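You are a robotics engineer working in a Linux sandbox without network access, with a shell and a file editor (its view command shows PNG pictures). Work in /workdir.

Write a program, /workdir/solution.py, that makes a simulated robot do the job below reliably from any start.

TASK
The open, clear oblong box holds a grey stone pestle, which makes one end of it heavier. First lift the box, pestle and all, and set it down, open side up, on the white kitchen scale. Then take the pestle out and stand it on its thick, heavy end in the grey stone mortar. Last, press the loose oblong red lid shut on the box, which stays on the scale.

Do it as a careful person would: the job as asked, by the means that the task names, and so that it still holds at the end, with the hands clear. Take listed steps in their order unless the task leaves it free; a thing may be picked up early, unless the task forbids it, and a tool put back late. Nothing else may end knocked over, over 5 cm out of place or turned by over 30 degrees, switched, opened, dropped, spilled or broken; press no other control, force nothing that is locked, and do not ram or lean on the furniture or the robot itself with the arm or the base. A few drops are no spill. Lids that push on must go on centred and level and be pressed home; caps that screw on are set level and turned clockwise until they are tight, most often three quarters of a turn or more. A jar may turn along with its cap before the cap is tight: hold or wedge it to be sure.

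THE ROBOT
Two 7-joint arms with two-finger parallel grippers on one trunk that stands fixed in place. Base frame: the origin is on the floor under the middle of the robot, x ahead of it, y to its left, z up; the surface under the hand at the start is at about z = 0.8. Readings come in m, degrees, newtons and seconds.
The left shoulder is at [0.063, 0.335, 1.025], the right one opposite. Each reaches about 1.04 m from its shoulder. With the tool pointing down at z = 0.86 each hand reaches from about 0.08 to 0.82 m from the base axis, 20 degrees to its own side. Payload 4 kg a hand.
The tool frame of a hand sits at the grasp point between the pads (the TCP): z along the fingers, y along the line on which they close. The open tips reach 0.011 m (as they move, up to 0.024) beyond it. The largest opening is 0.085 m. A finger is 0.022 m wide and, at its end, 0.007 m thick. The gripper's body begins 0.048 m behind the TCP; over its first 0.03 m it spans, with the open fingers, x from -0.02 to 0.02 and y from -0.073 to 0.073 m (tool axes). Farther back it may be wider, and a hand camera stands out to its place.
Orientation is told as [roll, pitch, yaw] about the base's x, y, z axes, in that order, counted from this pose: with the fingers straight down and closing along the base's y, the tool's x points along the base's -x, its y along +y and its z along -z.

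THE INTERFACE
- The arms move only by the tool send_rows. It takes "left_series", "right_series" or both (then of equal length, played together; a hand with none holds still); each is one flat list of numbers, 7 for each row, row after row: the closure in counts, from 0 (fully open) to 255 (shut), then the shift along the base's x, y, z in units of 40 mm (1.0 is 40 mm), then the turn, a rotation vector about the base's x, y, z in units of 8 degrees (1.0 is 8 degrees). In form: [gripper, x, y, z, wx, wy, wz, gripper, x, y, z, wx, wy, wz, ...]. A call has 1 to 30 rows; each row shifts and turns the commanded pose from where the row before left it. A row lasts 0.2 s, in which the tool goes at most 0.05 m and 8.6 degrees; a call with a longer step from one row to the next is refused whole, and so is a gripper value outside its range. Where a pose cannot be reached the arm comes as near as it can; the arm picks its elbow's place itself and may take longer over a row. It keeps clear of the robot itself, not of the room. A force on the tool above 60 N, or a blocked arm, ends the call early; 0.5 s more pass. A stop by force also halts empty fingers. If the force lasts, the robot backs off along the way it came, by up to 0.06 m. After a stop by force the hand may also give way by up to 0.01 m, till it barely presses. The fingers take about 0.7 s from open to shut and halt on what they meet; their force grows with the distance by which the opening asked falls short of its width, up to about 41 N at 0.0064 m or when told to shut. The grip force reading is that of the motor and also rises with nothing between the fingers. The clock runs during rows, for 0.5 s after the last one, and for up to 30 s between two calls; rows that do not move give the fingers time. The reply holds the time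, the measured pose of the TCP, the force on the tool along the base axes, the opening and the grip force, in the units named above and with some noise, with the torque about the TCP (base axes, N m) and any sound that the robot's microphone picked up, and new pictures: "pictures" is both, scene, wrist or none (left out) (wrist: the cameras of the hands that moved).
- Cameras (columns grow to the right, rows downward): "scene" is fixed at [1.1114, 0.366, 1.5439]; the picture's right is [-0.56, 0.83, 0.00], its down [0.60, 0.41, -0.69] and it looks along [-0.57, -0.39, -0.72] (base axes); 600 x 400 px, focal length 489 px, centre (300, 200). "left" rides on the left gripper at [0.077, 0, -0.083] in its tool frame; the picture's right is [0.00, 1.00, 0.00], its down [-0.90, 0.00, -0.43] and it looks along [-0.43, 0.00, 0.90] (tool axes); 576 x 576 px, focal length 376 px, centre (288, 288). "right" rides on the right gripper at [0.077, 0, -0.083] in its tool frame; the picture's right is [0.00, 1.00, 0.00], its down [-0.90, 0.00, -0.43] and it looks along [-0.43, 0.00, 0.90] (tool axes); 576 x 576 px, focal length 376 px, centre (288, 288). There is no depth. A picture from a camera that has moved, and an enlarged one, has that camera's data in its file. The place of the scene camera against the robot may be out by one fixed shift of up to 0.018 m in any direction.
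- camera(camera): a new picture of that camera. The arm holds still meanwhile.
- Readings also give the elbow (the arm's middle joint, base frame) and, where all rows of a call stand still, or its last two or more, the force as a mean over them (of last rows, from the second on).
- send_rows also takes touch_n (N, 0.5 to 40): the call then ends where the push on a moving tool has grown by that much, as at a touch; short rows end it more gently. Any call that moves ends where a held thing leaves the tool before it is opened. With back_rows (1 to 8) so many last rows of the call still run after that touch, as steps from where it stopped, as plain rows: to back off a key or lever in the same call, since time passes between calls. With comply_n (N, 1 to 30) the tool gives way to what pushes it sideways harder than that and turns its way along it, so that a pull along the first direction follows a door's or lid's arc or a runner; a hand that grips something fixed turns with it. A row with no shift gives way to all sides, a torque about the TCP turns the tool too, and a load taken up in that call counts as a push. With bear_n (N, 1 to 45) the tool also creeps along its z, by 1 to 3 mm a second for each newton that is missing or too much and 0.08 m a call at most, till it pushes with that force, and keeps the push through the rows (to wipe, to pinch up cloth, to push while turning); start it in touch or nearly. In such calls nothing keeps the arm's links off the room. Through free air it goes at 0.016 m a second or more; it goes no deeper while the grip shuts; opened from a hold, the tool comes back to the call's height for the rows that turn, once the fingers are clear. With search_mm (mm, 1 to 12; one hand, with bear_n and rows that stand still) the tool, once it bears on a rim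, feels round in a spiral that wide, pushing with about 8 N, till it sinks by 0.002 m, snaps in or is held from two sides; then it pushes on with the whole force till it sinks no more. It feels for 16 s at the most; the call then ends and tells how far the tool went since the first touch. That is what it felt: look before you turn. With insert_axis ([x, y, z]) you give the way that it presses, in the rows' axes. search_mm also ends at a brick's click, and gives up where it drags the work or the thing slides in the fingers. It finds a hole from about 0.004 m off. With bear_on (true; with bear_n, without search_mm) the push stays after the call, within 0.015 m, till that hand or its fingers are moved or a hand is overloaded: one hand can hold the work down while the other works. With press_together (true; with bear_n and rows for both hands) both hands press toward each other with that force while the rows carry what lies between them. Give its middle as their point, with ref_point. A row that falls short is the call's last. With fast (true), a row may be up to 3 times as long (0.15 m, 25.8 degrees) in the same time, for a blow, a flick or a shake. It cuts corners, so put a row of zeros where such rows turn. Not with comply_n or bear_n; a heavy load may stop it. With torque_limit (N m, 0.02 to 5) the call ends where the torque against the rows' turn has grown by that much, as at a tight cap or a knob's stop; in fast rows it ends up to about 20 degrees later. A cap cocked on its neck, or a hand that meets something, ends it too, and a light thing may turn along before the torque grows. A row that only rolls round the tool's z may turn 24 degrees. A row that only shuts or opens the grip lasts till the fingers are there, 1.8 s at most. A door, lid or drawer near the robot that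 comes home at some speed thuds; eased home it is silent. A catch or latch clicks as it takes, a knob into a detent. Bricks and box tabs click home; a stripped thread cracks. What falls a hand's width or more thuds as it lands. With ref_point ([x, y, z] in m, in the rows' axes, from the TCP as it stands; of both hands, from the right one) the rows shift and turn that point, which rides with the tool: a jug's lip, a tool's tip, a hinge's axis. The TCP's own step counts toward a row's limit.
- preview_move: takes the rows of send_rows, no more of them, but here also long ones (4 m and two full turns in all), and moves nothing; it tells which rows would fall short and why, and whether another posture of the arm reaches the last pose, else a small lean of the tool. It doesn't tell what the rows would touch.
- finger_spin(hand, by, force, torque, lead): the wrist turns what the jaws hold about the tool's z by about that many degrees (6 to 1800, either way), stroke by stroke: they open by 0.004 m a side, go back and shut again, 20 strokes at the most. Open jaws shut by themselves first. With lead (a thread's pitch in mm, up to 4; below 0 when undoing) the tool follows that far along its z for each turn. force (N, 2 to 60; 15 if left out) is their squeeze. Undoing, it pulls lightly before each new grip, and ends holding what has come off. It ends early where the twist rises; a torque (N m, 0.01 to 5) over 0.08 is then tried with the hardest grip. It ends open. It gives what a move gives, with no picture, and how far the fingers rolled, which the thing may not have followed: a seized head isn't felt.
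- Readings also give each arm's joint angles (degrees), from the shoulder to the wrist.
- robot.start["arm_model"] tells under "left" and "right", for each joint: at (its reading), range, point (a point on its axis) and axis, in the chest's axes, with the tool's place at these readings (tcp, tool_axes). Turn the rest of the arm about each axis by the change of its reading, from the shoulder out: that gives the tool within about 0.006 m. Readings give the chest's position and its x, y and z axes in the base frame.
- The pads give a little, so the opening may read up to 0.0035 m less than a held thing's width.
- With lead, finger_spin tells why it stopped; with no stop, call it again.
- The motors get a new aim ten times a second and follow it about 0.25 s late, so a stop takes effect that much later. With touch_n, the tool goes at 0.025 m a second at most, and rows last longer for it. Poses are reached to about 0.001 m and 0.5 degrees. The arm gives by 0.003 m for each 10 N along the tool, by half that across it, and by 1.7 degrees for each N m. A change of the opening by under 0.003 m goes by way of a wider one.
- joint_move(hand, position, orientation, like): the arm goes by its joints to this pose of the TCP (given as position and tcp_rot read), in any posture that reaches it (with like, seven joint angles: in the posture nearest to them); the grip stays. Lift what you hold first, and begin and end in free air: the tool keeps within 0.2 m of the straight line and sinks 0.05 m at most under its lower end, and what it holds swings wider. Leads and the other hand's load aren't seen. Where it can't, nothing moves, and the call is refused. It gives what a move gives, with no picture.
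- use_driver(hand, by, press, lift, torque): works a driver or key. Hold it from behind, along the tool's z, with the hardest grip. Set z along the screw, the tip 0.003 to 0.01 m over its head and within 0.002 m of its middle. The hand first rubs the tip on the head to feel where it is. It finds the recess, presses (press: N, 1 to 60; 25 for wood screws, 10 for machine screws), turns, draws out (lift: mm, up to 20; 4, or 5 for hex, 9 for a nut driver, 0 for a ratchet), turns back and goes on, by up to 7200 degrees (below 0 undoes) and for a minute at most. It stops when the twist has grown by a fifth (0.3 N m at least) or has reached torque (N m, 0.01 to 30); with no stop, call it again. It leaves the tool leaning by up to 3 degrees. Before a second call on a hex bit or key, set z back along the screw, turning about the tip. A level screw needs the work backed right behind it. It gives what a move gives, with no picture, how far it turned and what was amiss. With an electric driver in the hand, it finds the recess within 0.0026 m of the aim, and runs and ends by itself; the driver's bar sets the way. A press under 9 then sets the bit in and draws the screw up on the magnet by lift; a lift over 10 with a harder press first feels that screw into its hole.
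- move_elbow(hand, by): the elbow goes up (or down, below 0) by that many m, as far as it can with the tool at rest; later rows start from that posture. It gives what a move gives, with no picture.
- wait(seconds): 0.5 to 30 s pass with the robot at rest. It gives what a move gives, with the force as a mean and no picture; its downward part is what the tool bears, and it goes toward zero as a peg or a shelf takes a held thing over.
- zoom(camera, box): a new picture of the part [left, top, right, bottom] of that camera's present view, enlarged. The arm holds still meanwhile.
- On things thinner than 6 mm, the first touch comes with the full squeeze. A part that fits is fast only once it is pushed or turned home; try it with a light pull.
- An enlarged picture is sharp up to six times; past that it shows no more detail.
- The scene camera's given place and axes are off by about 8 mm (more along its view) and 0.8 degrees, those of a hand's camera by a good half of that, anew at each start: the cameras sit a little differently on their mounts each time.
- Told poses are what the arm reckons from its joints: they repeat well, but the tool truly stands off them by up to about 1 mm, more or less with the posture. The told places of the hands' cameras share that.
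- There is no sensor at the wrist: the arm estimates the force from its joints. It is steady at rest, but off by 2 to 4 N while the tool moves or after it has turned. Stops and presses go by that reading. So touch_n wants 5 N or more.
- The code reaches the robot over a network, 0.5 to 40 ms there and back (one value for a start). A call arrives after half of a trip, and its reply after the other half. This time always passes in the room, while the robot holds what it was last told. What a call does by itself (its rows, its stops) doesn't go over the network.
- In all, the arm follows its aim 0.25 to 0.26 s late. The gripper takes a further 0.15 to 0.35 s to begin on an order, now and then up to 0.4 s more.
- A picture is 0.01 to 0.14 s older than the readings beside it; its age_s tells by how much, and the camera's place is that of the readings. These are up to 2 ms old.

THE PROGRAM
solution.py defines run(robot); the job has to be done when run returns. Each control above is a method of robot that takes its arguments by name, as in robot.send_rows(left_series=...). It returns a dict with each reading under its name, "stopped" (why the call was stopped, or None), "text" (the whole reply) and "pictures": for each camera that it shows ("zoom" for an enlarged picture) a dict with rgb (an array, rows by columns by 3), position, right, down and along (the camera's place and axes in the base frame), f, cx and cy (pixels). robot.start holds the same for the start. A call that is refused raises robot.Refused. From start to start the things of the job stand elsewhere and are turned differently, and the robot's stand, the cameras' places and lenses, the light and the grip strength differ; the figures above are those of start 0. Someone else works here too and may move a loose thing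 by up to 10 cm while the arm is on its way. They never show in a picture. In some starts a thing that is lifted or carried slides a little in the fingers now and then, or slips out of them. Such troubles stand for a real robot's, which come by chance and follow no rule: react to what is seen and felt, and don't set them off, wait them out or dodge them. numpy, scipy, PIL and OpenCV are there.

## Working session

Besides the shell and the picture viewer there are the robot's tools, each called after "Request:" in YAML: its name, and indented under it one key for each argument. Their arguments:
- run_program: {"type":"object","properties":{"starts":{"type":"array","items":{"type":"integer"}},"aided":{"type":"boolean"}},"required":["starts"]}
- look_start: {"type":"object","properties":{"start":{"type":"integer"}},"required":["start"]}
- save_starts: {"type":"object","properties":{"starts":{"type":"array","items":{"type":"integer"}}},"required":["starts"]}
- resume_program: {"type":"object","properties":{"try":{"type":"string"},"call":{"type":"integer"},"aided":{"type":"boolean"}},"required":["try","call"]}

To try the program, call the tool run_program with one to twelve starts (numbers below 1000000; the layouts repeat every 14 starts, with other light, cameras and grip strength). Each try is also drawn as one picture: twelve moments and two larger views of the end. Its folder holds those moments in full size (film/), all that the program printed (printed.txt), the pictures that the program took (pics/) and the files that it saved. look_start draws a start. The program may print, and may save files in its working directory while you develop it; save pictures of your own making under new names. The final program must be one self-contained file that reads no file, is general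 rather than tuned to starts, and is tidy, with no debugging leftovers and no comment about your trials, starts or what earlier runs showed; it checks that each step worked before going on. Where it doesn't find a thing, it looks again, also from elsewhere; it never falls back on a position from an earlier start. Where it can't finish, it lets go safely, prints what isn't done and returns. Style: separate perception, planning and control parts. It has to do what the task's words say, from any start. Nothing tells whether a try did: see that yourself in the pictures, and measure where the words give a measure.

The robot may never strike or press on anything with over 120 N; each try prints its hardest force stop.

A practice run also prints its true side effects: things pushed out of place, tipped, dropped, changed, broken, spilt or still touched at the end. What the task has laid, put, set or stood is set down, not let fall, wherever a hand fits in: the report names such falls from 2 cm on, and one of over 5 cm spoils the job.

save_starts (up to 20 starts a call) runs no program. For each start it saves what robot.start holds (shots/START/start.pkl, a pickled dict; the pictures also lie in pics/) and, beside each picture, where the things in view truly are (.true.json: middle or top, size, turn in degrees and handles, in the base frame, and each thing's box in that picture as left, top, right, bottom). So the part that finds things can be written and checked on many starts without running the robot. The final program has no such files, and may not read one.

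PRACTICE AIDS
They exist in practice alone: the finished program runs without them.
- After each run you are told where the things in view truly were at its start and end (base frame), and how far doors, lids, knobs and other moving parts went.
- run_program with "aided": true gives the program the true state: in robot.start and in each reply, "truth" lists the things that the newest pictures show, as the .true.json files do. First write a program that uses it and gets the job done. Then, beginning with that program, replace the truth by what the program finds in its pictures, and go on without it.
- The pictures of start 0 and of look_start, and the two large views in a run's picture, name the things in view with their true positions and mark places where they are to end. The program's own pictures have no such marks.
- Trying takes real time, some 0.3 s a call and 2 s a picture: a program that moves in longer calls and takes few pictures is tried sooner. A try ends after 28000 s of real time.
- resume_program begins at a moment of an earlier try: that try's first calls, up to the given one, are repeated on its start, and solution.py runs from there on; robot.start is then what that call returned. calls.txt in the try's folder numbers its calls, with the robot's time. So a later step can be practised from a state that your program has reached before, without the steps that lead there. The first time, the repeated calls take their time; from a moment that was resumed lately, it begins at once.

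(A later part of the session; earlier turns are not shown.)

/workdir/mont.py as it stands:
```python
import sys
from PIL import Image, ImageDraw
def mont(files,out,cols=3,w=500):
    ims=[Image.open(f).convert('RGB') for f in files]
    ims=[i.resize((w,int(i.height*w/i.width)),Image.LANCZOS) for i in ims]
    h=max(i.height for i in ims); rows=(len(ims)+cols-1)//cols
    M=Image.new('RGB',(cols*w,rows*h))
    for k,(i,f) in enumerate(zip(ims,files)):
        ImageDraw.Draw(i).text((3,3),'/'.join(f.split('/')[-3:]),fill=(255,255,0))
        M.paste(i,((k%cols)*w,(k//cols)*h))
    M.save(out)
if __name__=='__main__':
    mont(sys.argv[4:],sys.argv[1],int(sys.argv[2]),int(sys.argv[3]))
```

View /workdir/tmp/m.png

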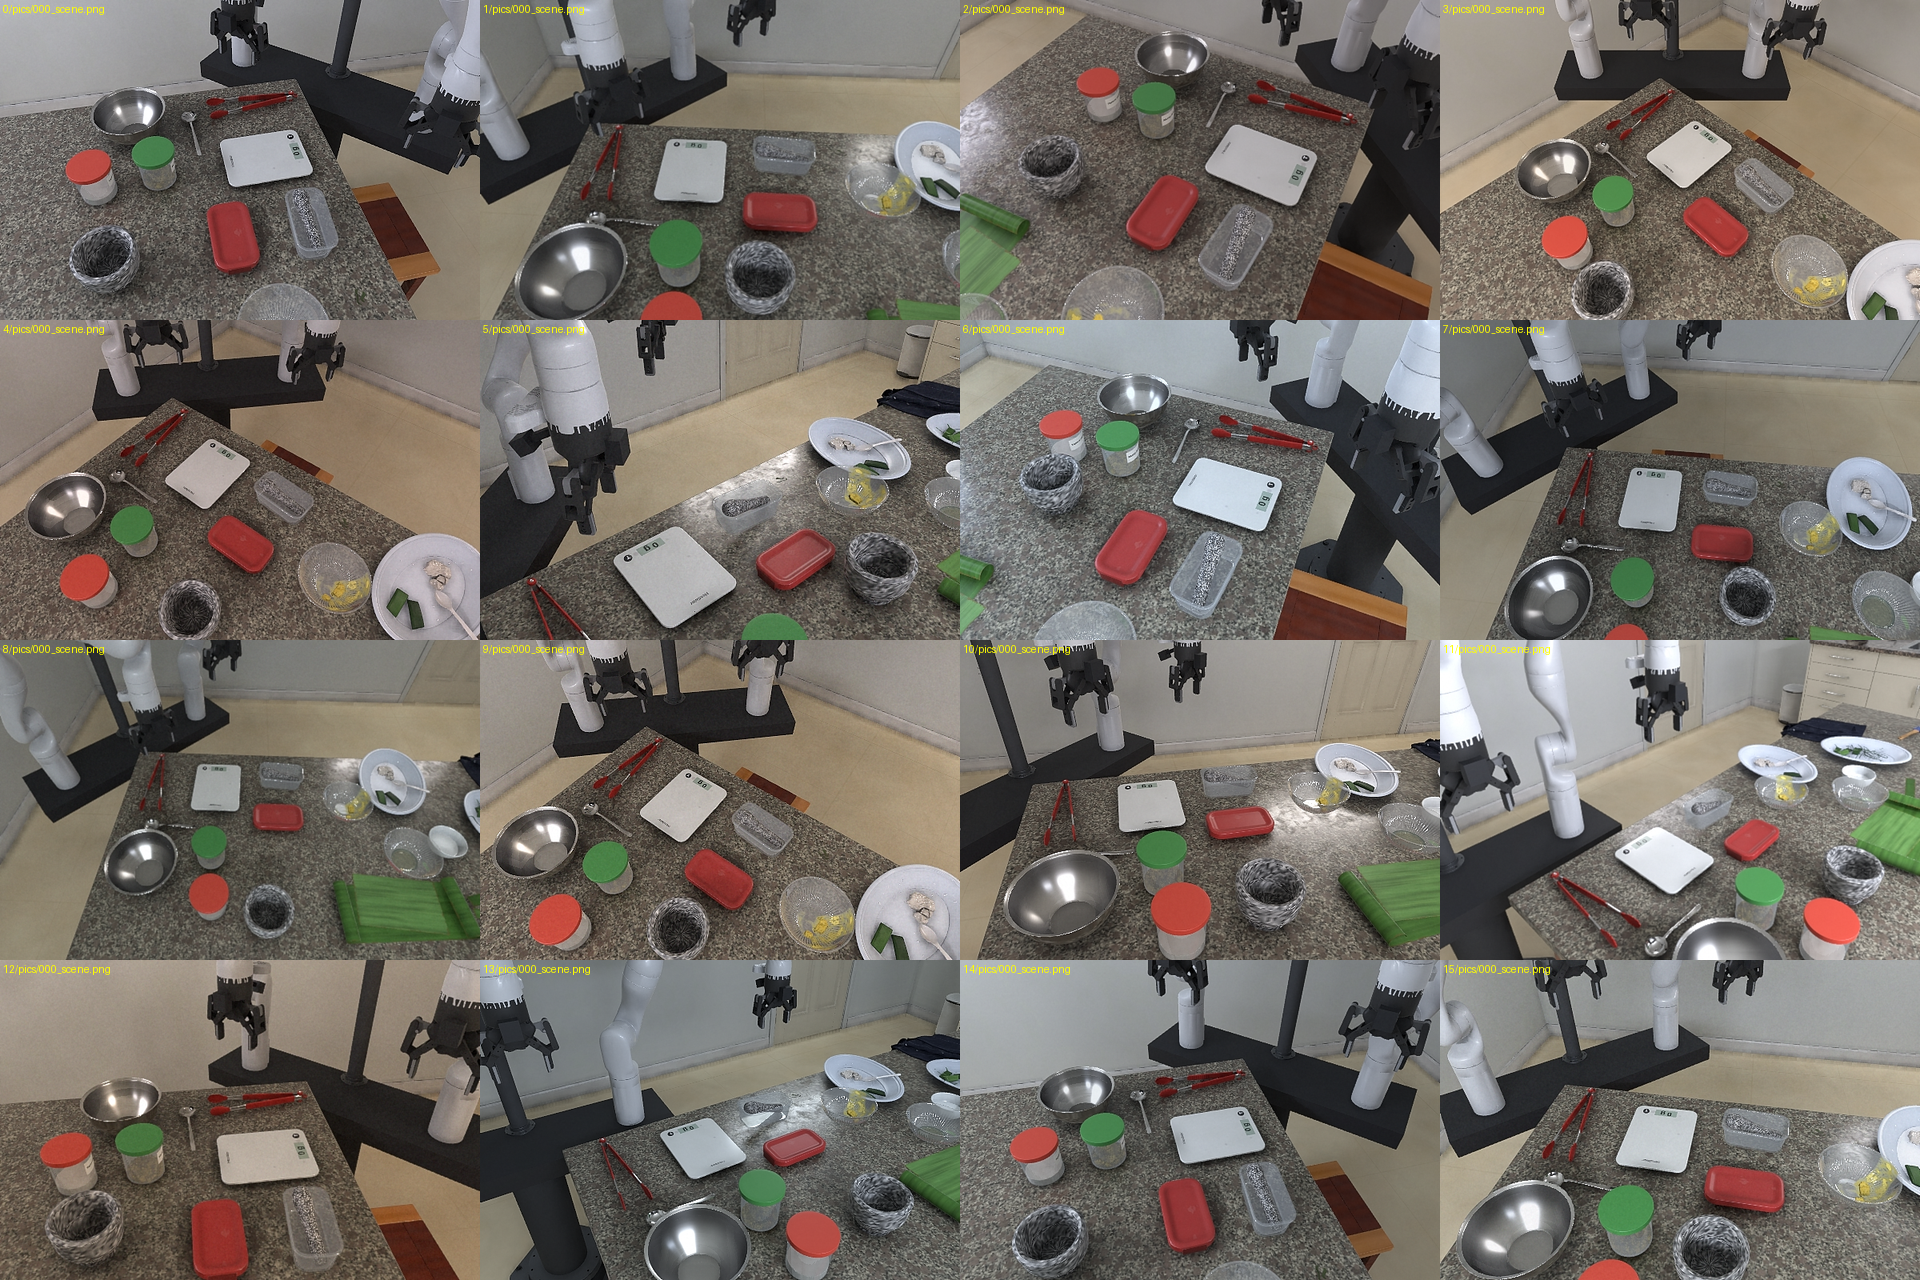

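```bash
cd /workdir && ls runs/014_start53/pics runs/008_start11/pics runs/006_start11/pics runs/003_start11/pics | grep -v json | tr '\n' ' '; cat runs/014_start53/calls.txt | cut -c1-110 | head -50
```

```text
runs/003_start11/pics: 000_left.png 000_right.png 000_scene.png  runs/006_start11/pics: 000_left.png 000_right.png 000_scene.png 003_left.png 007_left.png 009_left.png 010_zoom.png 013_left.png 015_left.png 017_left.png 021_left.png 022_zoom.png  runs/008_start11/pics: 040_left.png 043_left.png 044_scene.png 045_zoom.png 047_left.png 050_left.png 051_scene.png 052_zoom.png 055_left.png 060_left.png 061_scene.png 062_zoom.png  runs/014_start53/pics: 000_left.png 000_right.png 000_scene.png 007_left.png 013_left.png 024_left.png 033_left.png 044_left.png 1 1.6 s send_rows
2 4.5 s send_rows
3 8.2 s send_rows
4 9.3 s send_rows
5 10.8 s send_rows
6 10.8 s camera
7 13.2 s send_rows
8 14.9 s send_rows
9 16.5 s send_rows
10 18.0 s send_rows
11 18.1 s camera
12 19.2 s send_rows
13 20.7 s send_rows
14 21.7 s send_rows
15 24.5 s send_rows
16 25.8 s send_rows
17 27.6 s send_rows
18 29.7 s send_rows
19 29.7 s camera
20 36.7 s send_rows
21 38.8 s send_rows
22 40.3 s send_rows
23 43.0 s send_rows
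24 44.9 s send_rows
25 46.4 s send_rows
26 46.5 s camera
27 47.6 s send_rows
28 54.3 s send_rows
29 55.3 s send_rows
30 56.8 s send_rows
31 58.0 s send_rows
32 59.1 s send_rows
33 60.8 s send_rows
34 64.0 s send_rows
35 64.0 s camera
```

```bash
cd /workdir && python3 mont.py tmp/m.png 3 576 runs/014_start53/pics/007_left.png runs/014_start53/pics/013_left.png runs/014_start53/pics/024_left.png runs/014_start53/pics/033_left.png runs/014_start53/pics/044_left.png runs/006_start11/pics/021_left.png
```

```text
(no output)
```

View /workdir/tmp/m.png

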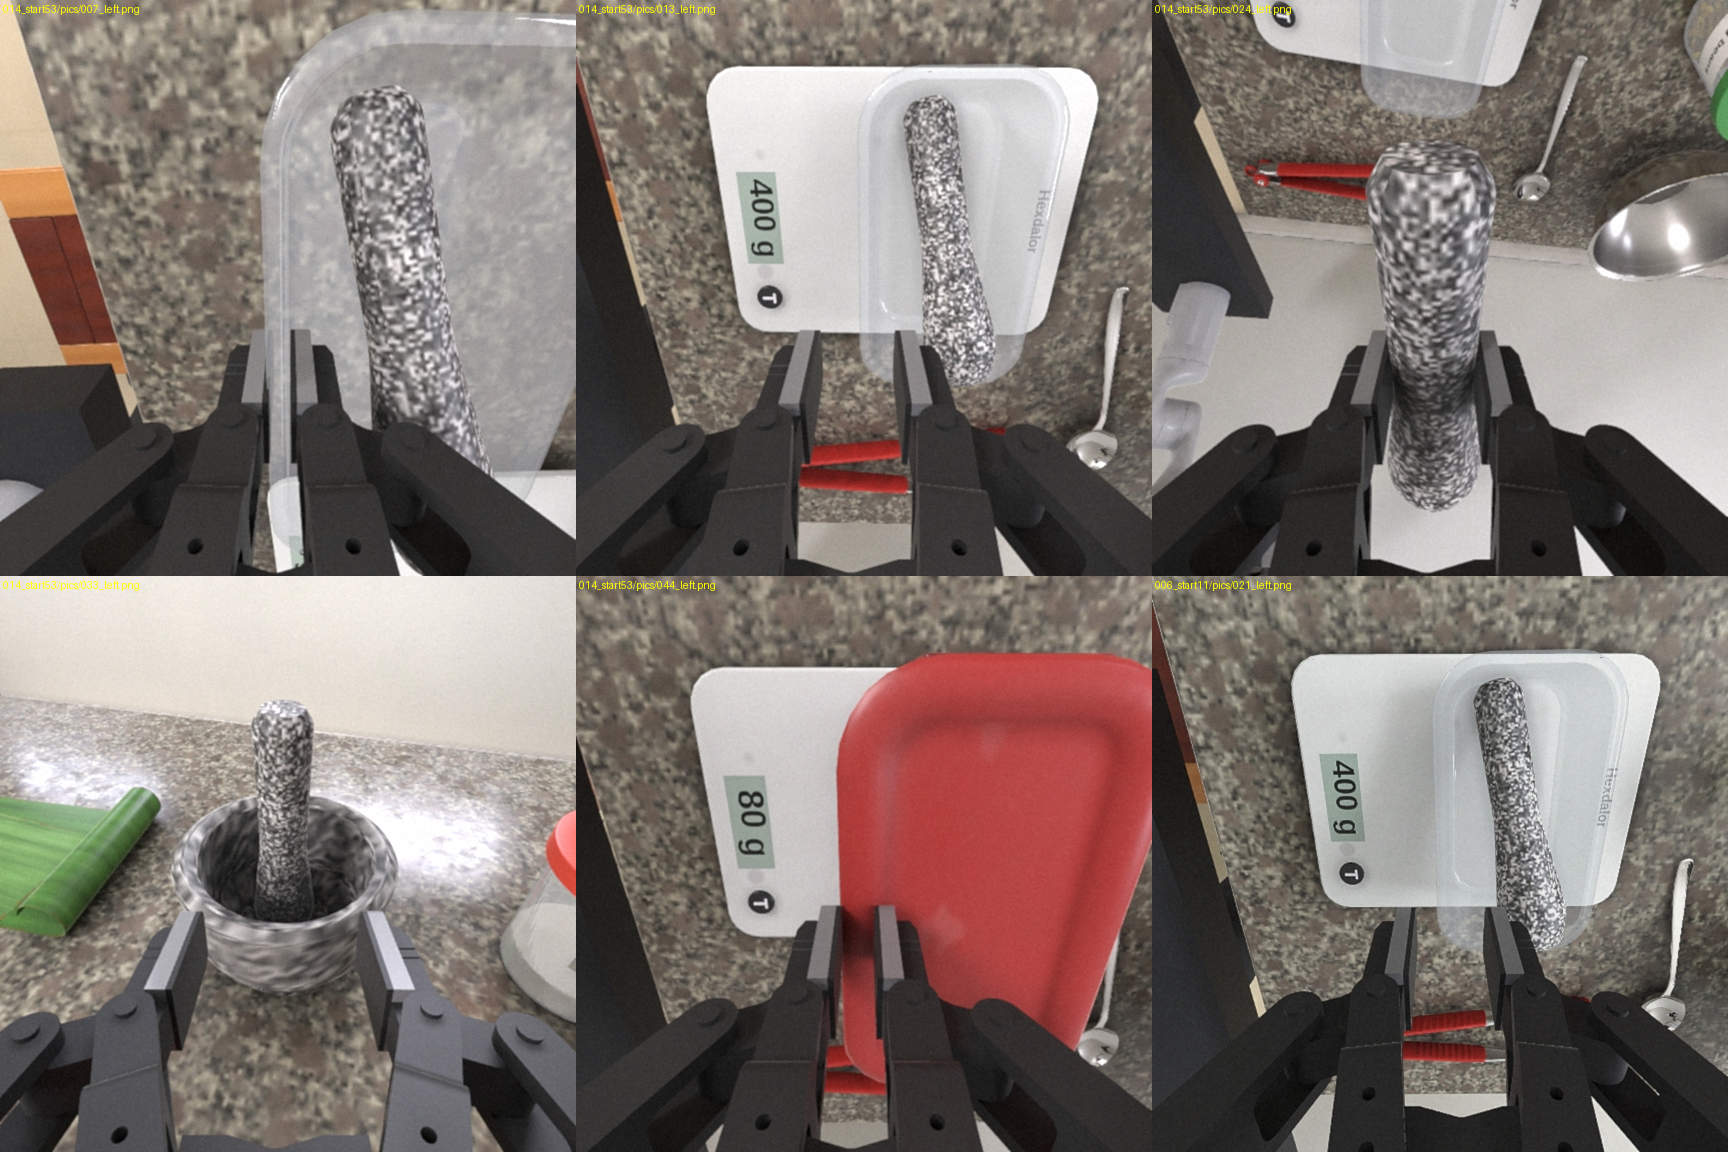

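```bash
cd /workdir && cat runs/014_start53/pics/013_left.json; echo; ls runs/014_start53; python3 - <<'E'
import pickle,numpy as np,json
s=pickle.load(open('shots/0/start.pkl','rb'))
print(s.keys()); 
for k,v in s['arm_model']['left'].items(): print(k,v)
p=s['pictures']['left']; print({k:(v if k!='rgb' else v.shape) for k,v in p.items()})
print(s['text'][:1500])
print([t['name'] for t in json.load(open('shots/2/pics/000_scene.true.json'))['things']])
E
```

```text
{"position": [0.4204, 0.4442, 1.0501], "right": [0.9998, 0.0027, -0.0214], "down": [0.0115, -0.904, 0.4273], "along": [-0.0182, -0.4274, -0.9038], "f": 375.5, "cx": 288.0, "cy": 288.0, "age_s": 0.044}
calls.txt
film
film.png
pics
printed.txt
solution.py
dict_keys(['stopped', 'text', 'time', 'left_position', 'left_tcp_rot', 'left_wrist_force', 'left_moment', 'left_grip_width', 'left_grip_force', 'left_joint angles', 'left_elbow', 'right_position', 'right_tcp_rot', 'right_wrist_force', 'right_moment', 'right_grip_width', 'right_grip_force', 'right_joint angles', 'right_elbow', 'chest position', 'chest axes', 'pictures', 'arm_model'])
at [28.89, 28.11, 58.75, 81.82, -23.93, 83.34, -150.38]
range [[-175.0, 175.0], [-126.0, 126.0], [-175.0, 175.0], [2.0, 145.0], [-175.0, 175.0], [-117.0, 117.0], [-175.0, 175.0]]
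point [[0.06, 0.33, -0.1284], [0.0626, 0.3347, 0.0], [0.1525, 0.2924, 0.1856], [0.2419, 0.2393, 0.3686], [0.4246, 0.3361, 0.3417], [0.5162, 0.3878, 0.3294], [0.5162, 0.3877, 0.1619]]
axis [[0.0, 0.0, -1.0], [0.4832, 0.8755, 0.0], [0.4125, -0.2277, 0.882], [-0.4096, 0.8185, 0.4028], [0.8641, 0.4897, -0.1165], [-0.4931, 0.87, 0.0], [-0.0004, -0.0002, -1.0]]
slides [False, False, False, False, False, False, False]
tcp [0.5161, 0.3876, 0.0199]
tool_axes [[-1.0, 0.0013, 0.0004], [0.0013, 1.0, -0.0002], [-0.0004, -0.0002, -1.0]]
{'position': array([0.438 , 0.3888, 1.1277]), 'right': array([ 1.4e-03,  1.0e+00, -8.0e-04]), 'down': array([ 9.024e-01, -9.000e-04,  4.309e-01]), 'along': array([ 0.4309, -0.0014, -0.9024]), 'f': 375.5, 'cx': 288.0, 'cy': 288.0, 'age_s': 0.032, 'rgb': (576, 576, 3)}
time: 0.0
left_position: [0.516, 0.3877, 1.0448]
left_tcp_rot: [0.0, 0.0, -0.1]
left_wrist_force: [0.0, 0.0, 0.0]
left_moment: [0.0, 0.0, 0.0]
left_grip_width: 0.0853
left_grip_force: 0.1
left_joint angles: [28.9, 28.1, 58.8, 81.8, -23.9, 83.3, -150.4]
left_elbow: [0.2419, 0.2391, 1.3929]
right_position: [0.4509, -0.0894, 1.0557]
right_tcp_rot: [0.1, 0.0, 0.0]
right_wrist_force: [0.0, 0.0, 0.0]
right_moment: [0.0, 0.0, 0.0]
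right_grip_width: 0.0853
right_grip_force: 0.1
right_joint angles: [19.1, 22.0, -18.5, 78.5, 6.8, 80.5, 142.5]
right_elbow: [0.2091, -0.284, 1.4159]
chest position: [-0.0, -0.0, 1.0248]
chest axes: [[1.0, 0.0002, 0.0], [-0.0002, 1.0, 0.0], [0.0, 0.0, 1.0]]
['food box', 'kitchen scale pan', 'pestle', 'tongs', 'soup spoon', 'kitchen scale', 'kitchen scale tare button', 'bean tub lid', 'steel mixing bowl', 'bean tub', 'starch tub lid']
```

```bash
mkdir -p /workdir/src && cd /workdir/src && cat > a_common.py <<'E'
"""Set the box on the scale, stand the pestle in the mortar, press the lid shut.

Lengths are in metres and angles in degrees. A pose is a 4 x 4 matrix in the base frame.
"""
import cv2
import numpy as np
from scipy import ndimage
from scipy.optimize import least_squares
from scipy.spatial.transform import Rotation


class Trouble(Exception):
    """A step did not go as planned; the message says what was seen or felt."""


# ======================================================================================
# Geometry
# ======================================================================================

TOOL_DOWN = np.diag([-1.0, 1.0, -1.0, 1.0])


def shift(x=0.0, y=0.0, z=0.0):
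    pose = np.eye(4)
    pose[:3, 3] = x, y, z
    return pose


def spin(axis, degrees):
    pose = np.eye(4)
    pose[:3, :3] = Rotation.from_euler(axis, degrees, degrees=True).as_matrix()
    return pose


def twist(values):
    """The pose made of a shift and a rotation vector in radians."""
    pose = shift(*values[:3])
    pose[:3, :3] = Rotation.from_rotvec(values[3:]).as_matrix()
    return pose


def aim(heading, lean):
    """The tool pointing down but for a lean toward the heading, its camera behind."""
    return spin("z", heading) @ spin("y", -lean) @ TOOL_DOWN


def raised(pose, height):
    return shift(z=height) @ pose


def apply(pose, points):
    return np.asarray(points) @ pose[:3, :3].T + pose[:3, 3]


def unit(vector):
    return np.asarray(vector) / np.linalg.norm(vector, axis=-1, keepdims=True)


def bearing(vector):
    return np.degrees(np.arctan2(vector[1], vector[0]))


def tilt(pose):
    return np.degrees(np.arccos(np.clip(pose[2, 2], -1, 1)))


def difference(start, end):
    """The shift and the rotation vector (degrees) from one pose to another, in base axes."""
    turn = Rotation.from_matrix(end[..., :3, :3] @ np.swapaxes(start[..., :3, :3], -1, -2))
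    return end[..., :3, 3] - start[..., :3, 3], turn.as_rotvec(degrees=True)


def apart(start, end):
    """The distance and the angle between two poses."""
    return tuple(np.linalg.norm(part, axis=-1) for part in difference(start, end))
E
cat > c_planning.py <<'E'


# ======================================================================================
# Planning
# ======================================================================================

CAMERA_IN_TOOL = np.array([0.077, 0.0, -0.083])
SIGHT_IN_TOOL = unit([-0.16, 0.0, 1.0])      # through the part of the picture free of fingers
HAND_OUTLINE = np.array([[0, 0.05, 0.02], [0, -0.05, 0.02], [0, 0.075, -0.06], [0, -0.075, -0.06],
                         [0.1, 0, -0.08], [-0.055, 0, -0.12], [-0.045, 0, -0.31],
                         [0.045, 0, -0.31]])


class Arm:
    """The kinematics of one arm. Postures are rows of seven joint angles."""

    def __init__(self, start, side):
        model = start["arm_model"][side]
        chest = shift(*start["chest position"])
        chest[:3, :3] = np.transpose(start["chest axes"])
        self.rest = np.array(model["at"])
        self.limits = np.array(model["range"])
        self.points = apply(chest, model["point"])
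        self.axes = unit(np.array(model["axis"]) @ chest[:3, :3].T)
        self.cross = np.cross(np.eye(3), self.axes[:, None, :])
        self.tool = shift(*model["tcp"])
        self.tool[:3, :3] = np.transpose(model["tool_axes"])
        self.tool = chest @ self.tool
        self.shoulder = self.points[1]

    def forward(self, postures):
        """The tool poses, and a point on each joint and its axis."""
        count = len(postures)
        angles = np.radians(postures - self.rest)[:, :, None, None]
        turns = (np.eye(3) + np.sin(angles) * self.cross
                 + (1 - np.cos(angles)) * (self.cross @ self.cross))
        chain, link = np.tile(np.eye(4), (2, count, 1, 1))
        points, axes = np.empty((2, count, 7, 3))
        for joint, point in enumerate(self.points):
            points[:, joint] = chain[:, :3, :3] @ point + chain[:, :3, 3]
            axes[:, joint] = chain[:, :3, :3] @ self.axes[joint]
            link[:, :3, :3] = turns[:, joint]
            link[:, :3, 3] = point - turns[:, joint] @ point
            chain = chain @ link
        return chain @ self.tool, points, axes

    def solve(self, goals, postures, rounds, free=np.ones(7)):
        """Damped least squares from the postures to the goals; also tells which arrived."""
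        for _ in range(rounds):
            tools, points, axes = self.forward(postures)
            offset, turn = difference(tools, goals)
            error = np.hstack([offset, 0.3 * np.radians(turn)])[..., None]
            rates = np.dstack([np.cross(axes, tools[:, None, :3, 3] - points), 0.3 * axes])
            rates *= free[:, None]
            gram = rates.transpose(0, 2, 1) @ rates + 1e-4 * np.eye(6)
            change = np.degrees(rates @ np.linalg.solve(gram, error))[..., 0]
            postures = postures + change / np.maximum(1, abs(change).max(1, keepdims=True) / 25)
            postures[:, 3] = np.maximum(postures[:, 3], self.limits[3, 0])
        distance, angle = apart(self.forward(postures)[0], goals)
        return postures, (distance < 0.002) & (angle < 1)

    def strain(self, postures):
        """Grows as joints near their stops and as the elbow swings out of the upright plane."""
        margin = np.minimum(postures - self.limits[:, 0], self.limits[:, 1] - postures)
        cost = (np.maximum(0, 1 - margin / 35) ** 2).sum(1) * 3 + (postures[:, 2] / 90) ** 2
        return np.where((margin.min(1) < 5) | (postures[:, 1] > 100), np.inf, cost)

    def track(self, paths, postures):
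        """Follows each path of poses in straight lines; gives the worst strain and the end."""
        worst = self.strain(postures)
        postures = postures.copy()
        for leg in range(1, paths.shape[1]):
            live = np.flatnonzero(np.isfinite(worst))
            if not len(live):
                break
            start, end = paths[live, leg - 1], paths[live, leg]
            offset, turn = difference(start, end)
            distance, angle = apart(start, end)
            steps = int(max(distance.max() / 0.045, angle.max() / 15)) + 1
            for share in np.arange(1, steps + 1) / steps:
                goals = start.copy()
                goals[:, :3, 3] += share * offset
                goals[:, :3, :3] = (Rotation.from_rotvec(share * turn, degrees=True).as_matrix()
                                    @ start[:, :3, :3])
                after, arrived = self.solve(goals, postures[live], 3)
                hurry = np.maximum(0, abs(after - postures[live]).max(1) / 18 - 1)
                cost = np.where(arrived, self.strain(after) + hurry, np.inf)
                worst[live] = np.maximum(worst[live], cost)
                postures[live] = after
        return worst, postures

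    def routes(self, paths, near=None):
        """For each path of poses: its cost, and the best postures at its start and its end."""
        paths = np.asarray(paths)
        seeds = np.array([[0, 45, swivel, 70, roll, bend, 0] for swivel in (-45, -20, 0, 20, 45)
                          for roll, bend in ((0, 60), (0, -40), (90, 45), (-90, 45))], float)
        tiled = np.repeat(paths, len(seeds), axis=0)
        postures = np.tile(seeds, (len(paths), 1))
        outward = tiled[:, 0, :3, 3] - self.shoulder
        postures[:, 0] = self.axes[0, 2] * bearing(outward.T) - postures[:, 2] / 2
        postures, arrived = self.solve(tiled[:, 0], postures, 18, np.array([1, 1, 0, 1, 1, 1, 1]))
        postures = (postures + 180) % 360 - 180
        cost, ends = np.full(len(tiled), np.inf), postures.copy()
        if arrived.any():
            cost[arrived], ends[arrived] = self.track(tiled[arrived], postures[arrived])
        if near is not None:
            cost += abs(postures - near).max(1) / 300
        best = cost.reshape(len(paths), -1).argmin(1) + len(seeds) * np.arange(len(paths))
        return cost[best], postures[best], ends[best]

    def lowest(self, postures):
        """The height of the lowest part of the hand on the way through these postures."""
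        way = np.vstack([np.linspace(a, b, 16) for a, b in zip(postures, postures[1:])])
        tools = self.forward(way)[0]
        return (tools[:, 2, :3] @ HAND_OUTLINE.T + tools[:, 2, 3:]).min()

    def transit(self, start, end, floor):
        """Postures from start to end, in short hops that keep the hand above the floor."""
        floor = min(floor, self.lowest([start, start]), self.lowest([end, end])) - 0.015
        for lift in (0, 8, 16, 24, 32):
            middle = (start + end) / 2 - lift * np.array([0, 1, 0, 0, 0, 0, 0])
            corners = [start, middle, end] if lift else [start, end]
            if self.lowest(corners) > floor:
                break
        else:
            raise Trouble("there is no high way between two postures")
        hops = []
        for a, b in zip(corners, corners[1:]):
            count = int((abs(b - a) / [80, 80, 80, 80, 110, 70, 180]).max()) + 1
            hops += list(np.linspace(a, b, count + 1)[1:])
        return hops


def looking_at(target, distance, orientation):
    """The tool pose of this orientation whose camera has the target in clear view."""
    offset = orientation[:3, :3] @ (CAMERA_IN_TOOL + distance * SIGHT_IN_TOOL)
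    return shift(*(target - offset)) @ orientation
E
cat > d_control.py <<'E'


# ======================================================================================
# Control
# ======================================================================================

FULL_OPENING = 0.0853


class Link:
    """The robot and its latest readings."""

    def __init__(self, robot):
        self.robot = robot
        self.readings = dict(robot.start)

    def call(self, name, **arguments):
        try:
            reply = getattr(self.robot, name)(**arguments)
        except self.robot.Refused as refusal:
            raise Trouble(f"{name} was refused: {refusal}") from refusal
        self.readings.update(reply)
        return reply


class Hand:
    """One arm with its gripper and its camera."""

    def __init__(self, link, side):
        self.link, self.side = link, side
        self.arm = Arm(link.robot.start, side)
        self.closure = 0
        self.mount = None

    def reading(self, name):
        return np.array(self.link.readings[f"{self.side}_{name}"])

    @property
    def pose(self):
        return shift(*self.reading("position")) @ spin("xyz", self.reading("tcp_rot")) @ TOOL_DOWN

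    @property
    def posture(self):
        return self.reading("joint angles")

    @property
    def width(self):
        return float(self.reading("grip_width"))

    def send(self, rows, **options):
        series = [float(value) for row in rows for value in row]
        return self.link.call("send_rows", **{f"{self.side}_series": series}, **options)

    def grip(self, opening):
        self.closure = round(255 * (1 - min(opening, FULL_OPENING) / FULL_OPENING))
        self.send([[self.closure, 0, 0, 0, 0, 0, 0]])

    def rows(self, poses, speed):
        """Rows through the poses in straight lines, easing into and out of each."""
        rows, start = [], self.pose
        for end in poses:
            offset, turn = difference(start, end)
            distance, angle = apart(start, end)
            length = max(distance / (0.2 * speed), angle / 8, 1e-6)
            if length > 2:
                count = int(np.ceil(length)) + 1
                shares = np.r_[0.5, np.ones(count - 2), 0.5]
            else:
                shares = np.ones(int(np.ceil(length)))
            for share in shares / shares.sum():
                rows.append([self.closure, *(share * offset / 0.04), *(share * turn / 8)])
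            start = end
        return rows

    def move(self, *poses, speed=0.2, **options):
        """Goes through the poses in straight lines, and checks that it got there."""
        rows = self.rows(poses, speed)
        for first in range(0, len(rows), 30):
            stopped = self.send(rows[first:first + 30], **options)["stopped"]
            if stopped:
                raise Trouble(f"the {self.side} hand was stopped: {stopped}")
        distance, angle = apart(self.pose, poses[-1])
        if distance > 0.008 or angle > 3:
            raise Trouble(f"the {self.side} hand fell {distance:.3f} m, {angle:.0f} degrees short")

    def go(self, posture, floor):
        """Goes to the posture by its joints, with the hand above the floor."""
        for hop in self.arm.transit(self.posture, posture, floor):
            self.hop(hop)

    def hop(self, posture, splits=2):
        pose = self.arm.forward(posture[None])[0][0]
        angles = Rotation.from_matrix((pose @ TOOL_DOWN)[:3, :3]).as_euler("xyz", degrees=True)
        try:
            reply = self.link.call("joint_move", hand=self.side, position=pose[:3, 3].tolist(),
                                   orientation=angles.tolist(), like=posture.tolist())
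        except Trouble:
            if not splits:
                raise
            self.hop((self.posture + posture) / 2, splits - 1)
            self.hop(posture, splits - 1)
        else:
            if reply["stopped"]:
                raise Trouble(f"the {self.side} hand was stopped: {reply['stopped']}")

    def picture(self):
        return self.link.call("camera", camera=self.side)["pictures"][self.side]
E
cd .. && cat > tmp/t1.py <<'E'
import pickle,time
exec(open('src/a_common.py').read()+open('src/c_planning.py').read())
s=pickle.load(open('shots/0/start.pkl','rb'))
A={k:Arm(s,k) for k in ('left','right')}
print(A['left'].forward(np.array([s['left_joint angles']]))[0].round(3))
s2=pickle.load(open('shots/5/start.pkl','rb'))
print(A['left'].forward(np.array([s2['left_joint angles']]))[0].round(3),s2['left_position'])
np.set_printoptions(linewidth=200,precision=2,suppress=True)
for m in [(0.965,-0.069),(0.891,-0.119),(0.978,-0.125),(0.994,-0.109),(0.977,0.024),(0.993,-0.139),(0.915,-0.048),(0.838,0.596),(0.93,0.1)]:
  for side in A:
    a=A[side]; h0=bearing(np.r_[m,0]-a.shoulder)
    paths=[]
    for dh in range(-40,41,10):
        F=shift(*m,0.905)@aim(h0+dh,73)@spin('z',180)
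        paths.append([raised(F@shift(z=-0.1),0.12),raised(F,0.1),F,F@shift(z=-0.08),raised(F@shift(z=-0.08),0.12)])
    t=time.time(); c,q,e=a.routes(paths)
    print(m,side,round(h0),c,q[c.argmin()].round(),round(time.time()-t,2))
E
python3 tmp/t1.py
```

```text
[[[-1.000e+00  0.000e+00  1.000e-03  5.160e-01]
  [ 0.000e+00  1.000e+00  1.000e-03  3.880e-01]
  [-1.000e-03  1.000e-03 -1.000e+00  1.045e+00]
  [ 0.000e+00  0.000e+00  0.000e+00  1.000e+00]]]
[[[-1.000e+00 -2.000e-03  2.000e-03  4.310e-01]
  [-2.000e-03  1.000e+00 -1.000e-03  3.320e-01]
  [-2.000e-03 -1.000e-03 -1.000e+00  1.133e+00]
  [ 0.000e+00  0.000e+00  0.000e+00  1.000e+00]]] [0.4305, 0.3321, 1.1333]
(0.965, -0.069) left -24 [ inf  inf 0.56 0.17 0.   0.17 0.48  inf  inf] [ 23.  50.   0.  69.   3. -12.  -3.] 0.11
(0.965, -0.069) right 16 [ inf 0.02 0.01 0.01 0.   0.01 0.   0.04  inf] [ 16.  44.   0.  81.   2. -18.  -2.] 0.12
(0.891, -0.119) left -29 [ inf 0.08 0.   0.01 0.   0.01 0.01 0.05  inf] [ 28.  45.   0.  80.   2. -18.  -2.] 0.12
(0.891, -0.119) right 15 [0. 0. 0. 0. 0. 0. 0. 0. 0.] [ 14.  35.   0. 100.   2. -28.  -1.] 0.13
(0.978, -0.125) left -27 [ inf  inf  inf  inf 2.02  inf  inf  inf  inf] [26. 55.  0. 58.  5. -6. -5.] 0.08
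(0.978, -0.125) right 13 [ inf 0.01 0.   0.01 0.   0.01 0.   0.03  inf] [ 12.  44.   0.  81.   2. -18.  -2.] 0.12
(0.994, -0.109) left -25 [inf inf inf inf inf inf inf inf inf] [ 11.  86. -45.   2. -18.  83.  64.] 0.06
(0.994, -0.109) right 14 [ inf 0.49 0.01 0.04 0.   0.02 0.01 0.63  inf] [ 13.  46.   0.  77.   2. -16.  -2.] 0.12
(0.977, 0.024) left -19 [ inf 1.31 0.01 0.05 0.   0.05 0.01 1.05  inf] [ 18.  47.   0.  75.   2. -15.  -2.] 0.12
(0.977, 0.024) right 21 [ inf  inf 0.24 0.05 0.   0.05 0.27  inf  inf] [ 21.  49.   0.  71.   3. -13.  -3.] 0.1
(0.993, -0.139) left -27 [inf inf inf inf inf inf inf inf inf] [ 16.  90. -45.   2. -18.  94.  60.] 0.05
(0.993, -0.139) right 12 [ inf 0.2  0.01 0.02 0.   0.02 0.01 0.27  inf] [ 11.  45.   0.  78.   2. -17.  -2.] 0.11
(0.915, -0.048) left -24 [ inf 0.   0.   0.01 0.   0.01 0.   0.01  inf] [ 23.  43.   0.  83.   2. -19.  -2.] 0.11
(0.915, -0.048) right 19 [0.01 0.   0.   0.   0.   0.01 0.   0.   0.03] [ 18.  40.   0.  91.   2. -23.  -1.] 0.12
(0.838, 0.596) left 19 [0. 0. 0. 0. 0. 0. 0. 0. 0.] [-19.  32.   0. 107.   1. -32.  -1.] 0.12
(0.838, 0.596) right 50 [inf inf inf inf inf inf inf inf inf] [ 83. 102. -45.   2.  79.  48. -21.] 0.04
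(0.93, 0.1) left -15 [0.03 0.   0.   0.01 0.   0.   0.   0.   0.01] [ 14.  40.   0.  91.   2. -23.  -1.] 0.13
(0.93, 0.1) right 27 [ inf 1.56 0.02 0.05 0.   0.05 0.03 2.1   inf] [ 26.  48.   0.  74.   3. -14.  -2.] 0.12
```

```bash
cd /workdir
cat > src/dev_collect.py <<'E'

import pickle, time, traceback
np.set_printoptions(linewidth=200, precision=4, suppress=True)
LOG=[]; TRUTH={}
_call=Link.call
def call(self,name,**a):
    r=_call(self,name,**a)
    for t in r.get('truth') or []: TRUTH[t['name']]=t
    if r.get('stopped'): print('   stop',name,r['stopped'][:70])
    return r
Link.call=call
def snap(hand,tag):
    p=dict(hand.picture()); p['rgb']=cv2.imencode('.png',p['rgb'])[1]
    LOG.append(dict(tag=tag,side=hand.side,pic=p,truth=dict(TRUTH),pose=hand.pose,width=hand.width,time=hand.link.readings['time']))
def T(n):
    t=TRUTH[n]
    if n=='food box': return shift(*t['centre'])@spin('z',t['yaw'])@shift(z=0.0305)
    if n=='lid': return shift(*t['centre'])@spin('z',t['yaw'])@shift(z=0.0088)
    if n=='pestle': return shift(*t['centre'])@spin('z',t['yaw'])@spin('y',-t['tilt'])
    if n=='mortar': return shift(*t['top'])@shift(z=0.066)
    if n=='kitchen scale pan': return shift(*t['top'])@spin('z',t['yaw'])
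def tr(*ns):
    for n in ns:
        t=TRUTH.get(n)
        if t: print('   T',n,t.get('centre') or t.get('top'),t.get('yaw'),t.get('tilt'))
FLOOR=1.0
def choose(hands,paths,extra=0):
    best=None
    for h in hands:
        c,q,e=h.arm.routes(paths,h.posture); c=c+extra; i=c.argmin()
        if best is None or c[i]<best[0]: best=(c[i],h,i,q[i],e[i])
    if not np.isfinite(best[0]): raise Trouble('out of reach')
    return best[1:]
def info(h,tag,q=None):
    print(f'{h.link.readings["time"]:.0f}s',tag,h.side,h.reading('position'),'w',h.width,'F',h.reading('wrist_force'),'q',h.posture.round(),'' if q is None else q.round())
def park(h):
    s=np.sign(h.arm.shoulder[1]); p=h.arm.shoulder+[0.2,0.17*s,0.13]
    if np.linalg.norm(h.pose[:3,3]-p)<0.05: return
    _,i,q,e=choose([h],[[shift(*p)@aim(a,0)] for a in range(0,360,45)]); h.go(q,FLOOR)
def look(h,target,dist,tag,pair=0):
    paths=[];extra=[]
    h0=bearing(target-h.arm.shoulder)
    for lean in (0,15,30,45):
        for turn in range(0,360,45):
            P=looking_at(target,dist,aim(h0,lean)@spin('z',turn)@spin('y',9))
            paths.append([P,P@shift(y=pair)]); extra.append(lean/40)
    _,i,q,e=choose([h],paths,np.array(extra)); h.go(q,FLOOR); snap(h,tag)
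    if pair: h.move(paths[i][1]); snap(h,tag+'2')
def calibrate(h,centre):
    d=centre-h.arm.shoulder; d[2]=0; t=h.arm.shoulder+unit(d)*min(0.58,np.linalg.norm(d)); t[2]=0.8
    paths=[[looking_at(t,0.36,aim(a,0)@spin('z',yaw)@spin('y',9+pitch)@spin('x',roll)) for yaw,pitch,roll in ((-55,0,0),(0,18,12),(0,-18,-12),(55,0,0))] for a in range(0,360,30)]
    _,i,q,e=choose([h],paths); h.go(q,FLOOR); snap(h,'cal0')
    for k in (1,2,3): h.move(paths[i][k]); snap(h,'cal%d'%k)
    info(h,'cal',e); h.mount=np.eye(4)
def touch(h,pose,force):
    return bool(h.send(h.rows([pose],0.02)[:30],touch_n=force)['stopped'])
def box_paths(box,pestle,spot):
    along=0.8*apply(np.linalg.inv(box)@pestle,[0.014,0,0])[0]
    out=[]
    for side in (1,-1):
        for flip in (0,180):
            g=shift(along,side*0.041,-0.007)@aim(flip,0)
            a,b=box@g,spot@g
            out.append([raised(a,0.15),a,raised(a,0.05),raised(b,0.032),b,raised(b,0.15)])
    return out
def pick_path(pestle):
    axis=pestle[:3,0]; rise=np.degrees(np.arcsin(axis[2]))
    g=shift(*apply(pestle,[-0.003,0,0]))@aim(bearing(axis),17+rise)@shift(z=-0.0115)
    return [raised(g@shift(z=-0.07),0.09),g@shift(z=-0.07),g,raised(g,0.19)]
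def stand_paths(grip,mortar,h):
    h0=bearing(mortar[:3,3]-h.arm.shoulder); out=[]
    for dh in range(-30,31,10):
        P=shift(*mortar[:3,3])@shift(z=-0.066+0.0755)@spin('z',h0+dh+180)@spin('y',90)
        F=P@grip; back=F@shift(z=-0.09)
        out.append([raised(back,0.12),raised(F,0.1),F,back,raised(back,0.13)])
    return out
def lid_paths(lid,seat,mode):
    out=[];extra=[]
    for lean in (0,-10,10,-20,20,-30,30):
        for end in (0,180):
            for flip in (0,180):
                for turn in (0,180):
                    off=spin('z',end)@(shift(0.079)@spin('z',90) if mode=='end' else shift(y=0.043))
                    g=off@shift(z=-0.004+0.011*abs(np.sin(np.radians(lean))))@aim(flip,lean)@shift(z=-0.0236)
                    a,b=lid@g,seat@spin('z',turn)@g
                    up=b[2,3]-a[2,3]+0.028
                    out.append([raised(a,0.15),a,raised(a,up),raised(b,0.028),b,raised(b,0.15)])
                    d,ang=apart(a,b); extra.append(abs(lean)/15+ang/90+d*2)
    return out,np.array(extra)
def job(robot):
    link=Link(robot); L,R=Hand(link,'left'),Hand(link,'right')
    for t in robot.start['truth']: TRUTH[t['name']]=t
    for box in ([0,0,300,200],[300,0,600,200],[0,200,300,400],[300,200,600,400])[:0]: link.call('zoom',camera='scene',box=box)
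    park(R)
    centre=(T('kitchen scale pan')[:3,3]+T('food box')[:3,3])/2
    calibrate(L,centre)
    look(L,centre*[1,1,0]+[0,0,0.8],0.5,'survey_near',0.07)
    look(L,T('lid')[:3,3]+0.12*unit((T('lid')[:3,3]-L.arm.shoulder)*[1,1,0]),0.55,'survey_far',0.07)
    look(L,T('mortar')[:3,3],0.33,'mortar',0.06)
    look(L,T('kitchen scale pan')[:3,3],0.33,'scale')
    look(L,T('pestle')[:3,3],0.27,'pestle',0.05)
    tr('food box','pestle','mortar','lid','kitchen scale pan')
    box,pestle,mortar,scale=T('food box'),T('pestle'),T('mortar'),T('kitchen scale pan')
    rel=np.linalg.inv(box)@pestle; opts=[]; t0=time.time()
    grip=np.linalg.inv(pestle)@pick_path(pestle)[2]
    stand={h.side:h.arm.routes(stand_paths(grip,mortar,h))[0].min() for h in (L,R)}
    for yaw in range(0,360,30):
        spot=raised(scale,0.061)@spin('z',yaw)
        cb=L.arm.routes(box_paths(box,pestle,spot))[0].min()
        cp=min(h.arm.routes([pick_path(spot@rel)])[0][0]+stand[h.side]+0.5*(h.mount is None) for h in (L,R))
        opts.append((cb+cp+0.5*abs(np.sin(np.radians(yaw))),yaw))
    print('yaws',np.array(opts)[:,0].round(2),stand,round(time.time()-t0,1))
    spot=raised(scale,0.061)@spin('z',min(opts)[1])
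    h=L
    for attempt in range(3):
        paths=box_paths(T('food box'),T('pestle'),spot); _,i,q,e=choose([h],paths); h.go(q,FLOOR); h.grip(0.025)
        snap(h,'box_pre'); p=box_paths(T('food box'),T('pestle'),spot)[i]
        if apart(p[0],h.pose)[0]>0.01: print('BOX MOVED'); tr('food box'); continue
        h.move(raised(p[1],0.04)); snap(h,'box_last'); tr('food box')
        if touch(h,p[1],8): info(h,'box blocked'); h.move(p[0]); continue
        h.grip(0); info(h,'box pinch'); h.move(p[2],speed=0.1); snap(h,'box_lifted'); info(h,'box lifted'); tr('food box','pestle')
        h.move(p[3],speed=0.15); snap(h,'box_over'); tr('food box','kitchen scale pan')
        touch(h,raised(p[4],-0.002),12); info(h,'box down'); h.grip(0.025); h.move(p[5]); snap(h,'box_set'); info(h,'box set',e); tr('food box','pestle'); print('   aim',spot[:3,3],bearing(spot[:3,0]))
        break
    costs=[hh.arm.routes([pick_path(T('pestle'))])[0][0]+stand[hh.side]+0.5*(hh.mount is None) for hh in (L,R)]
    h=(L,R)[np.argmin(costs)]
    if h is R: park(L); calibrate(R,centre)
    look(h,T('pestle')[:3,3],0.27,'pestle_on',0.05)
    p=pick_path(T('pestle')); _,i,q,e=choose([h],[p]); h.go(q,FLOOR); h.grip(0.043); snap(h,'pestle_pre')
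    h.move(p[1],p[2]@shift(z=-0.035)); touch(h,p[2],8); info(h,'pestle at'); print('   aim',p[2][:3,3]); h.grip(0); grip=np.linalg.inv(T('pestle'))@h.pose
    snap(h,'pestle_grip'); h.move(p[3],speed=0.15); snap(h,'pestle_lifted'); info(h,'pestle lifted',e); tr('food box','pestle')
    paths=stand_paths(grip,T('mortar'),h); _,i,q,e=choose([h],paths,abs(np.arange(-30,31,10))/200); p=paths[i]
    h.go(q,FLOOR); info(h,'turned',q); snap(h,'carry'); h.move(p[0]@shift(y=0.04)); snap(h,'carry2'); tr('pestle','mortar')
    p=stand_paths(grip,T('mortar'),h)[i]
    h.move(p[1],raised(p[2],0.025),speed=0.15); touch(h,raised(p[2],-0.01),9); info(h,'pestle down'); snap(h,'pestle_down'); tr('pestle')
    h.grip(h.width+0.008); h.grip(0.055); h.move(h.pose@shift(z=-0.09),speed=0.1); h.move(p[4]); snap(h,'stood'); h.move(p[4]@shift(y=0.04)); snap(h,'stood2'); info(h,'stood',e); tr('pestle')
    if h is R: park(R)
    h=L
    for attempt in range(3):
        paths,extra=lid_paths(T('lid'),raised(T('food box'),0.009),MODE); _,i,q,e=choose([h],paths,extra); print('lid variant',i,'lean',(0,-10,10,-20,20,-30,30)[i//8])
        h.go(e,FLOOR); snap(h,'box_empty'); h.go(q,0.95); h.grip(0.024); snap(h,'lid_pre'); tr('lid','food box')
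        p=lid_paths(T('lid'),raised(T('food box'),0.009),MODE)[0][i]
        h.move(raised(p[1],0.012)); touch(h,raised(p[1],-0.002),6); info(h,'lid at'); print('   aim',p[1][:3,3]); 
        h.move(shift(*p[1][:2,3],h.pose[2,3]+0.0003)@shift(*-p[1][:3,3])@p[1]); h.grip(0); info(h,'lid pinch'); snap(h,'lid_grip'); tr('lid')
        try:
            h.move(p[2],p[3]); snap(h,'lid_over'); info(h,'lid over'); tr('lid')
            if h.width<0.006: raise Trouble('gone')
            h.move(p[4],speed=0.04); snap(h,'lid_down'); tr('lid'); h.grip(0.02)
        except Trouble as t:
            print('LID',t); h.grip(0.02); h.move(raised(h.pose,0.1)); look(h,T('lid')[:3,3],0.33,'lid_lost'); tr('lid'); continue
        h.move(p[5]); snap(h,'lid_set'); tr('lid','food box')
        break
    look(h,T('lid')[:3,3],0.27,'lid_check',0.06)
    h.grip(0); c=T('lid')[:3,3]; paths=[[shift(*c)@shift(z=0.1)@aim(a,0),shift(*c)@aim(a,0)] for a in range(0,360,45)]
    _,i,q,e=choose([h],paths); h.go(q,0.95); h.move(raised(paths[i][1],0.03)); touch(h,raised(paths[i][1],0.0),38); info(h,'pressed'); h.move(raised(paths[i][0],0.05)); snap(h,'end'); tr('lid','food box','pestle')
MODE='end'
def run(robot):
    try: job(robot)
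    except Exception: traceback.print_exc(file=__import__('sys').stdout)
    pickle.dump(LOG,open('log.pkl','wb'))
E
cat src/a_common.py src/c_planning.py src/d_control.py src/dev_collect.py > solution.py
```

```text
(no output)
```

Request:
run_program:
  starts: [0]
  aided: true

```text
start 0: the program ran to its end; ended at 80 s after 61 calls; force stops 0; side effects: pestle is still touched; picture: runs/021_start0/film.png
truly, at the start (base frame, m): food box middle [0.647, 0.225, 0.83], turned -139.0 degrees; kitchen scale pan top [0.522, 0.016, 0.818], turned -135.0 degrees; pestle middle [0.646, 0.224, 0.843], turned -130.0 degrees; mortar top [0.965, -0.069, 0.824], turned 120.0 degrees; tongs middle [0.347, -0.114, 0.815], turned -43.0 degrees; kitchen scale middle [0.509, 0.028, 0.809], turned -135.0 degrees; kitchen scale tare button middle [0.409, 0.05, 0.819], slid to -0.0 (shut 0.0, open 0.002); soup spoon middle [0.534, -0.194, 0.809], turned -131.0 degrees; bean tub lid middle [0.711, -0.166, 0.897], turned -135.0 degrees; leaf shred middle [0.724, 0.39, 0.801]; leaf shred middle [0.73, 0.381, 0.801]; bean tub middle [0.711, -0.166, 0.85], turned -135.0 degrees; steel mixing bowl middle [0.622, -0.339, 0.845], turned -135.0 degrees; lid middle [0.757, 0.092, 0.818], turned -135.0 degrees; glass paste bowl middle [0.888, 0.293, 0.832], turned -135.0 degrees; starch tub lid middle [0.827, -0.261, 0.897], turned -135.0 degrees
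truly, at the end (base frame, m): food box middle [0.523, 0.016, 0.848], turned -104.0 degrees; kitchen scale pan top [0.522, 0.016, 0.818], turned -135.0 degrees; pestle middle [0.869, -0.07, 1.046], turned -175.0 degrees; mortar top [0.965, -0.069, 0.824], turned 120.0 degrees; mortar middle [0.965, -0.069, 0.845], turned 120.0 degrees; bean tub lid middle [0.711, -0.166, 0.897], turned -135.0 degrees; starch tub lid middle [0.827, -0.261, 0.897], turned -135.0 degrees; bean tub middle [0.711, -0.166, 0.85], turned -135.0 degrees; starch tub middle [0.827, -0.261, 0.85], turned -135.0 degrees; lid middle [0.757, 0.092, 0.818], turned -135.0 degrees; steel mixing bowl middle [0.622, -0.339, 0.845], turned -135.0 degrees; glass paste bowl middle [0.888, 0.293, 0.832], turned -135.0 degrees; kitchen scale middle [0.509, 0.028, 0.809], turned -135.0 degrees
truly, parts that move: kitchen scale tare button slides from 0 (shut) to 2 (open) mm: -0 at the start, -0 to -0 on the way, -0 at the end
12s cal left [0.5274 0.1465 1.0669] w 0.0853 F [4.3 2.9 1. ] q [20. 20. -2. 79.  0. 72.  3.] [19. 20. -2. 79.  0. 72.  4.]
   T food box [0.647, 0.225, 0.83] -139.0 0
   T pestle [0.646, 0.224, 0.843] -130.0 18
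   T mortar [0.965, -0.069, 0.824] 120.0 None
   T lid [0.757, 0.092, 0.818] -135.0 0
   T kitchen scale pan [0.522, 0.016, 0.818] -135.0 None
yaws [0.41 0.26 0.49 1.05 0.59 0.46 0.49 0.92 1.04  inf  inf  inf] {'left': np.float64(0.0001757730773565236), 'right': np.float64(4.425363156943592e-05)} 1.9
   T food box [0.647, 0.225, 0.83] -139.0 0
43s box pinch left [0.6121 0.2466 0.8571] w 0.0067 F [ 2.2 -0.6  7.4] q [  8.  43.  -0.  79.  -1.  57. -49.] 
44s box lifted left [0.6096 0.2506 0.8994] w 0.0067 F [-0.5 -1.5 -4.7] q [  9.  41.   1.  74.   0.  66. -50.] 
   T food box [0.644, 0.23, 0.872] -139.0 8
   T pestle [0.645, 0.227, 0.885] -127.0 20
   T food box [0.519, 0.017, 0.877] -105.0 6
   T kitchen scale pan [0.522, 0.016, 0.818] -135.0 None
50s box down left [0.4806 0.0147 0.876 ] w 0.0067 F [-1.5 -1.3  3.2] q [  42.   38.    8.   86.   -5.   56. -108.] 
54s box set left [0.4794 0.0164 1.0152] w 0.0248 F [0.4 0.6 0.7] q [  41.   32.    8.   69.   -5.   81. -108.] [  41.   31.    8.   70.   -4.   80. -108.]
   T food box [0.523, 0.016, 0.848] -104.0 0
   T pestle [0.524, 0.014, 0.861] -95.0 18
   aim [0.522 0.016 0.879] -105.0
69s pestle at left [0.5251 0.0227 0.8705] w 0.0429 F [-2.3  1.4 -0.2] q [ 12.  41.  -4.  94. -45.  48. -68.] 
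   aim [0.5248 0.0234 0.8695]
72s pestle lifted left [0.5255 0.0232 1.0599] w 0.0289 F [-0.4  0.2 -3.4] q [ 16.  28.   1.  78. -36.  72. -89.] [ 15.  28.   1.  78. -37.  72. -89.]
   T food box [0.523, 0.016, 0.848] -104.0 0
   T pestle [0.525, 0.015, 1.051] -95.0 18
79s turned left [ 0.8764 -0.0287  1.0512] w 0.0284 F [-2.4 -2.9 -3.5] q [ 24.  50.   0.  69.   5. -12.  -4.] [ 23.  50.   0.  69.   4. -12.  -4.]
   T pestle [0.869, -0.069, 1.046] -175.0 90
   T mortar [0.965, -0.069, 0.845] 120.0 0
Traceback (most recent call last):
  File "solution.py", line 477, in run
    try: job(robot)
         ~~~^^^^^^^
  File "solution.py", line 453, in job
    p=stand_paths(grip,T('mortar'),h)[i]
                       ~^^^^^^^^^^
  File "solution.py", line 339, in T
    if n=='mortar': return shift(*t['top'])@shift(z=0.066)
                                  ~^^^^^^^
KeyError: 'top'
```

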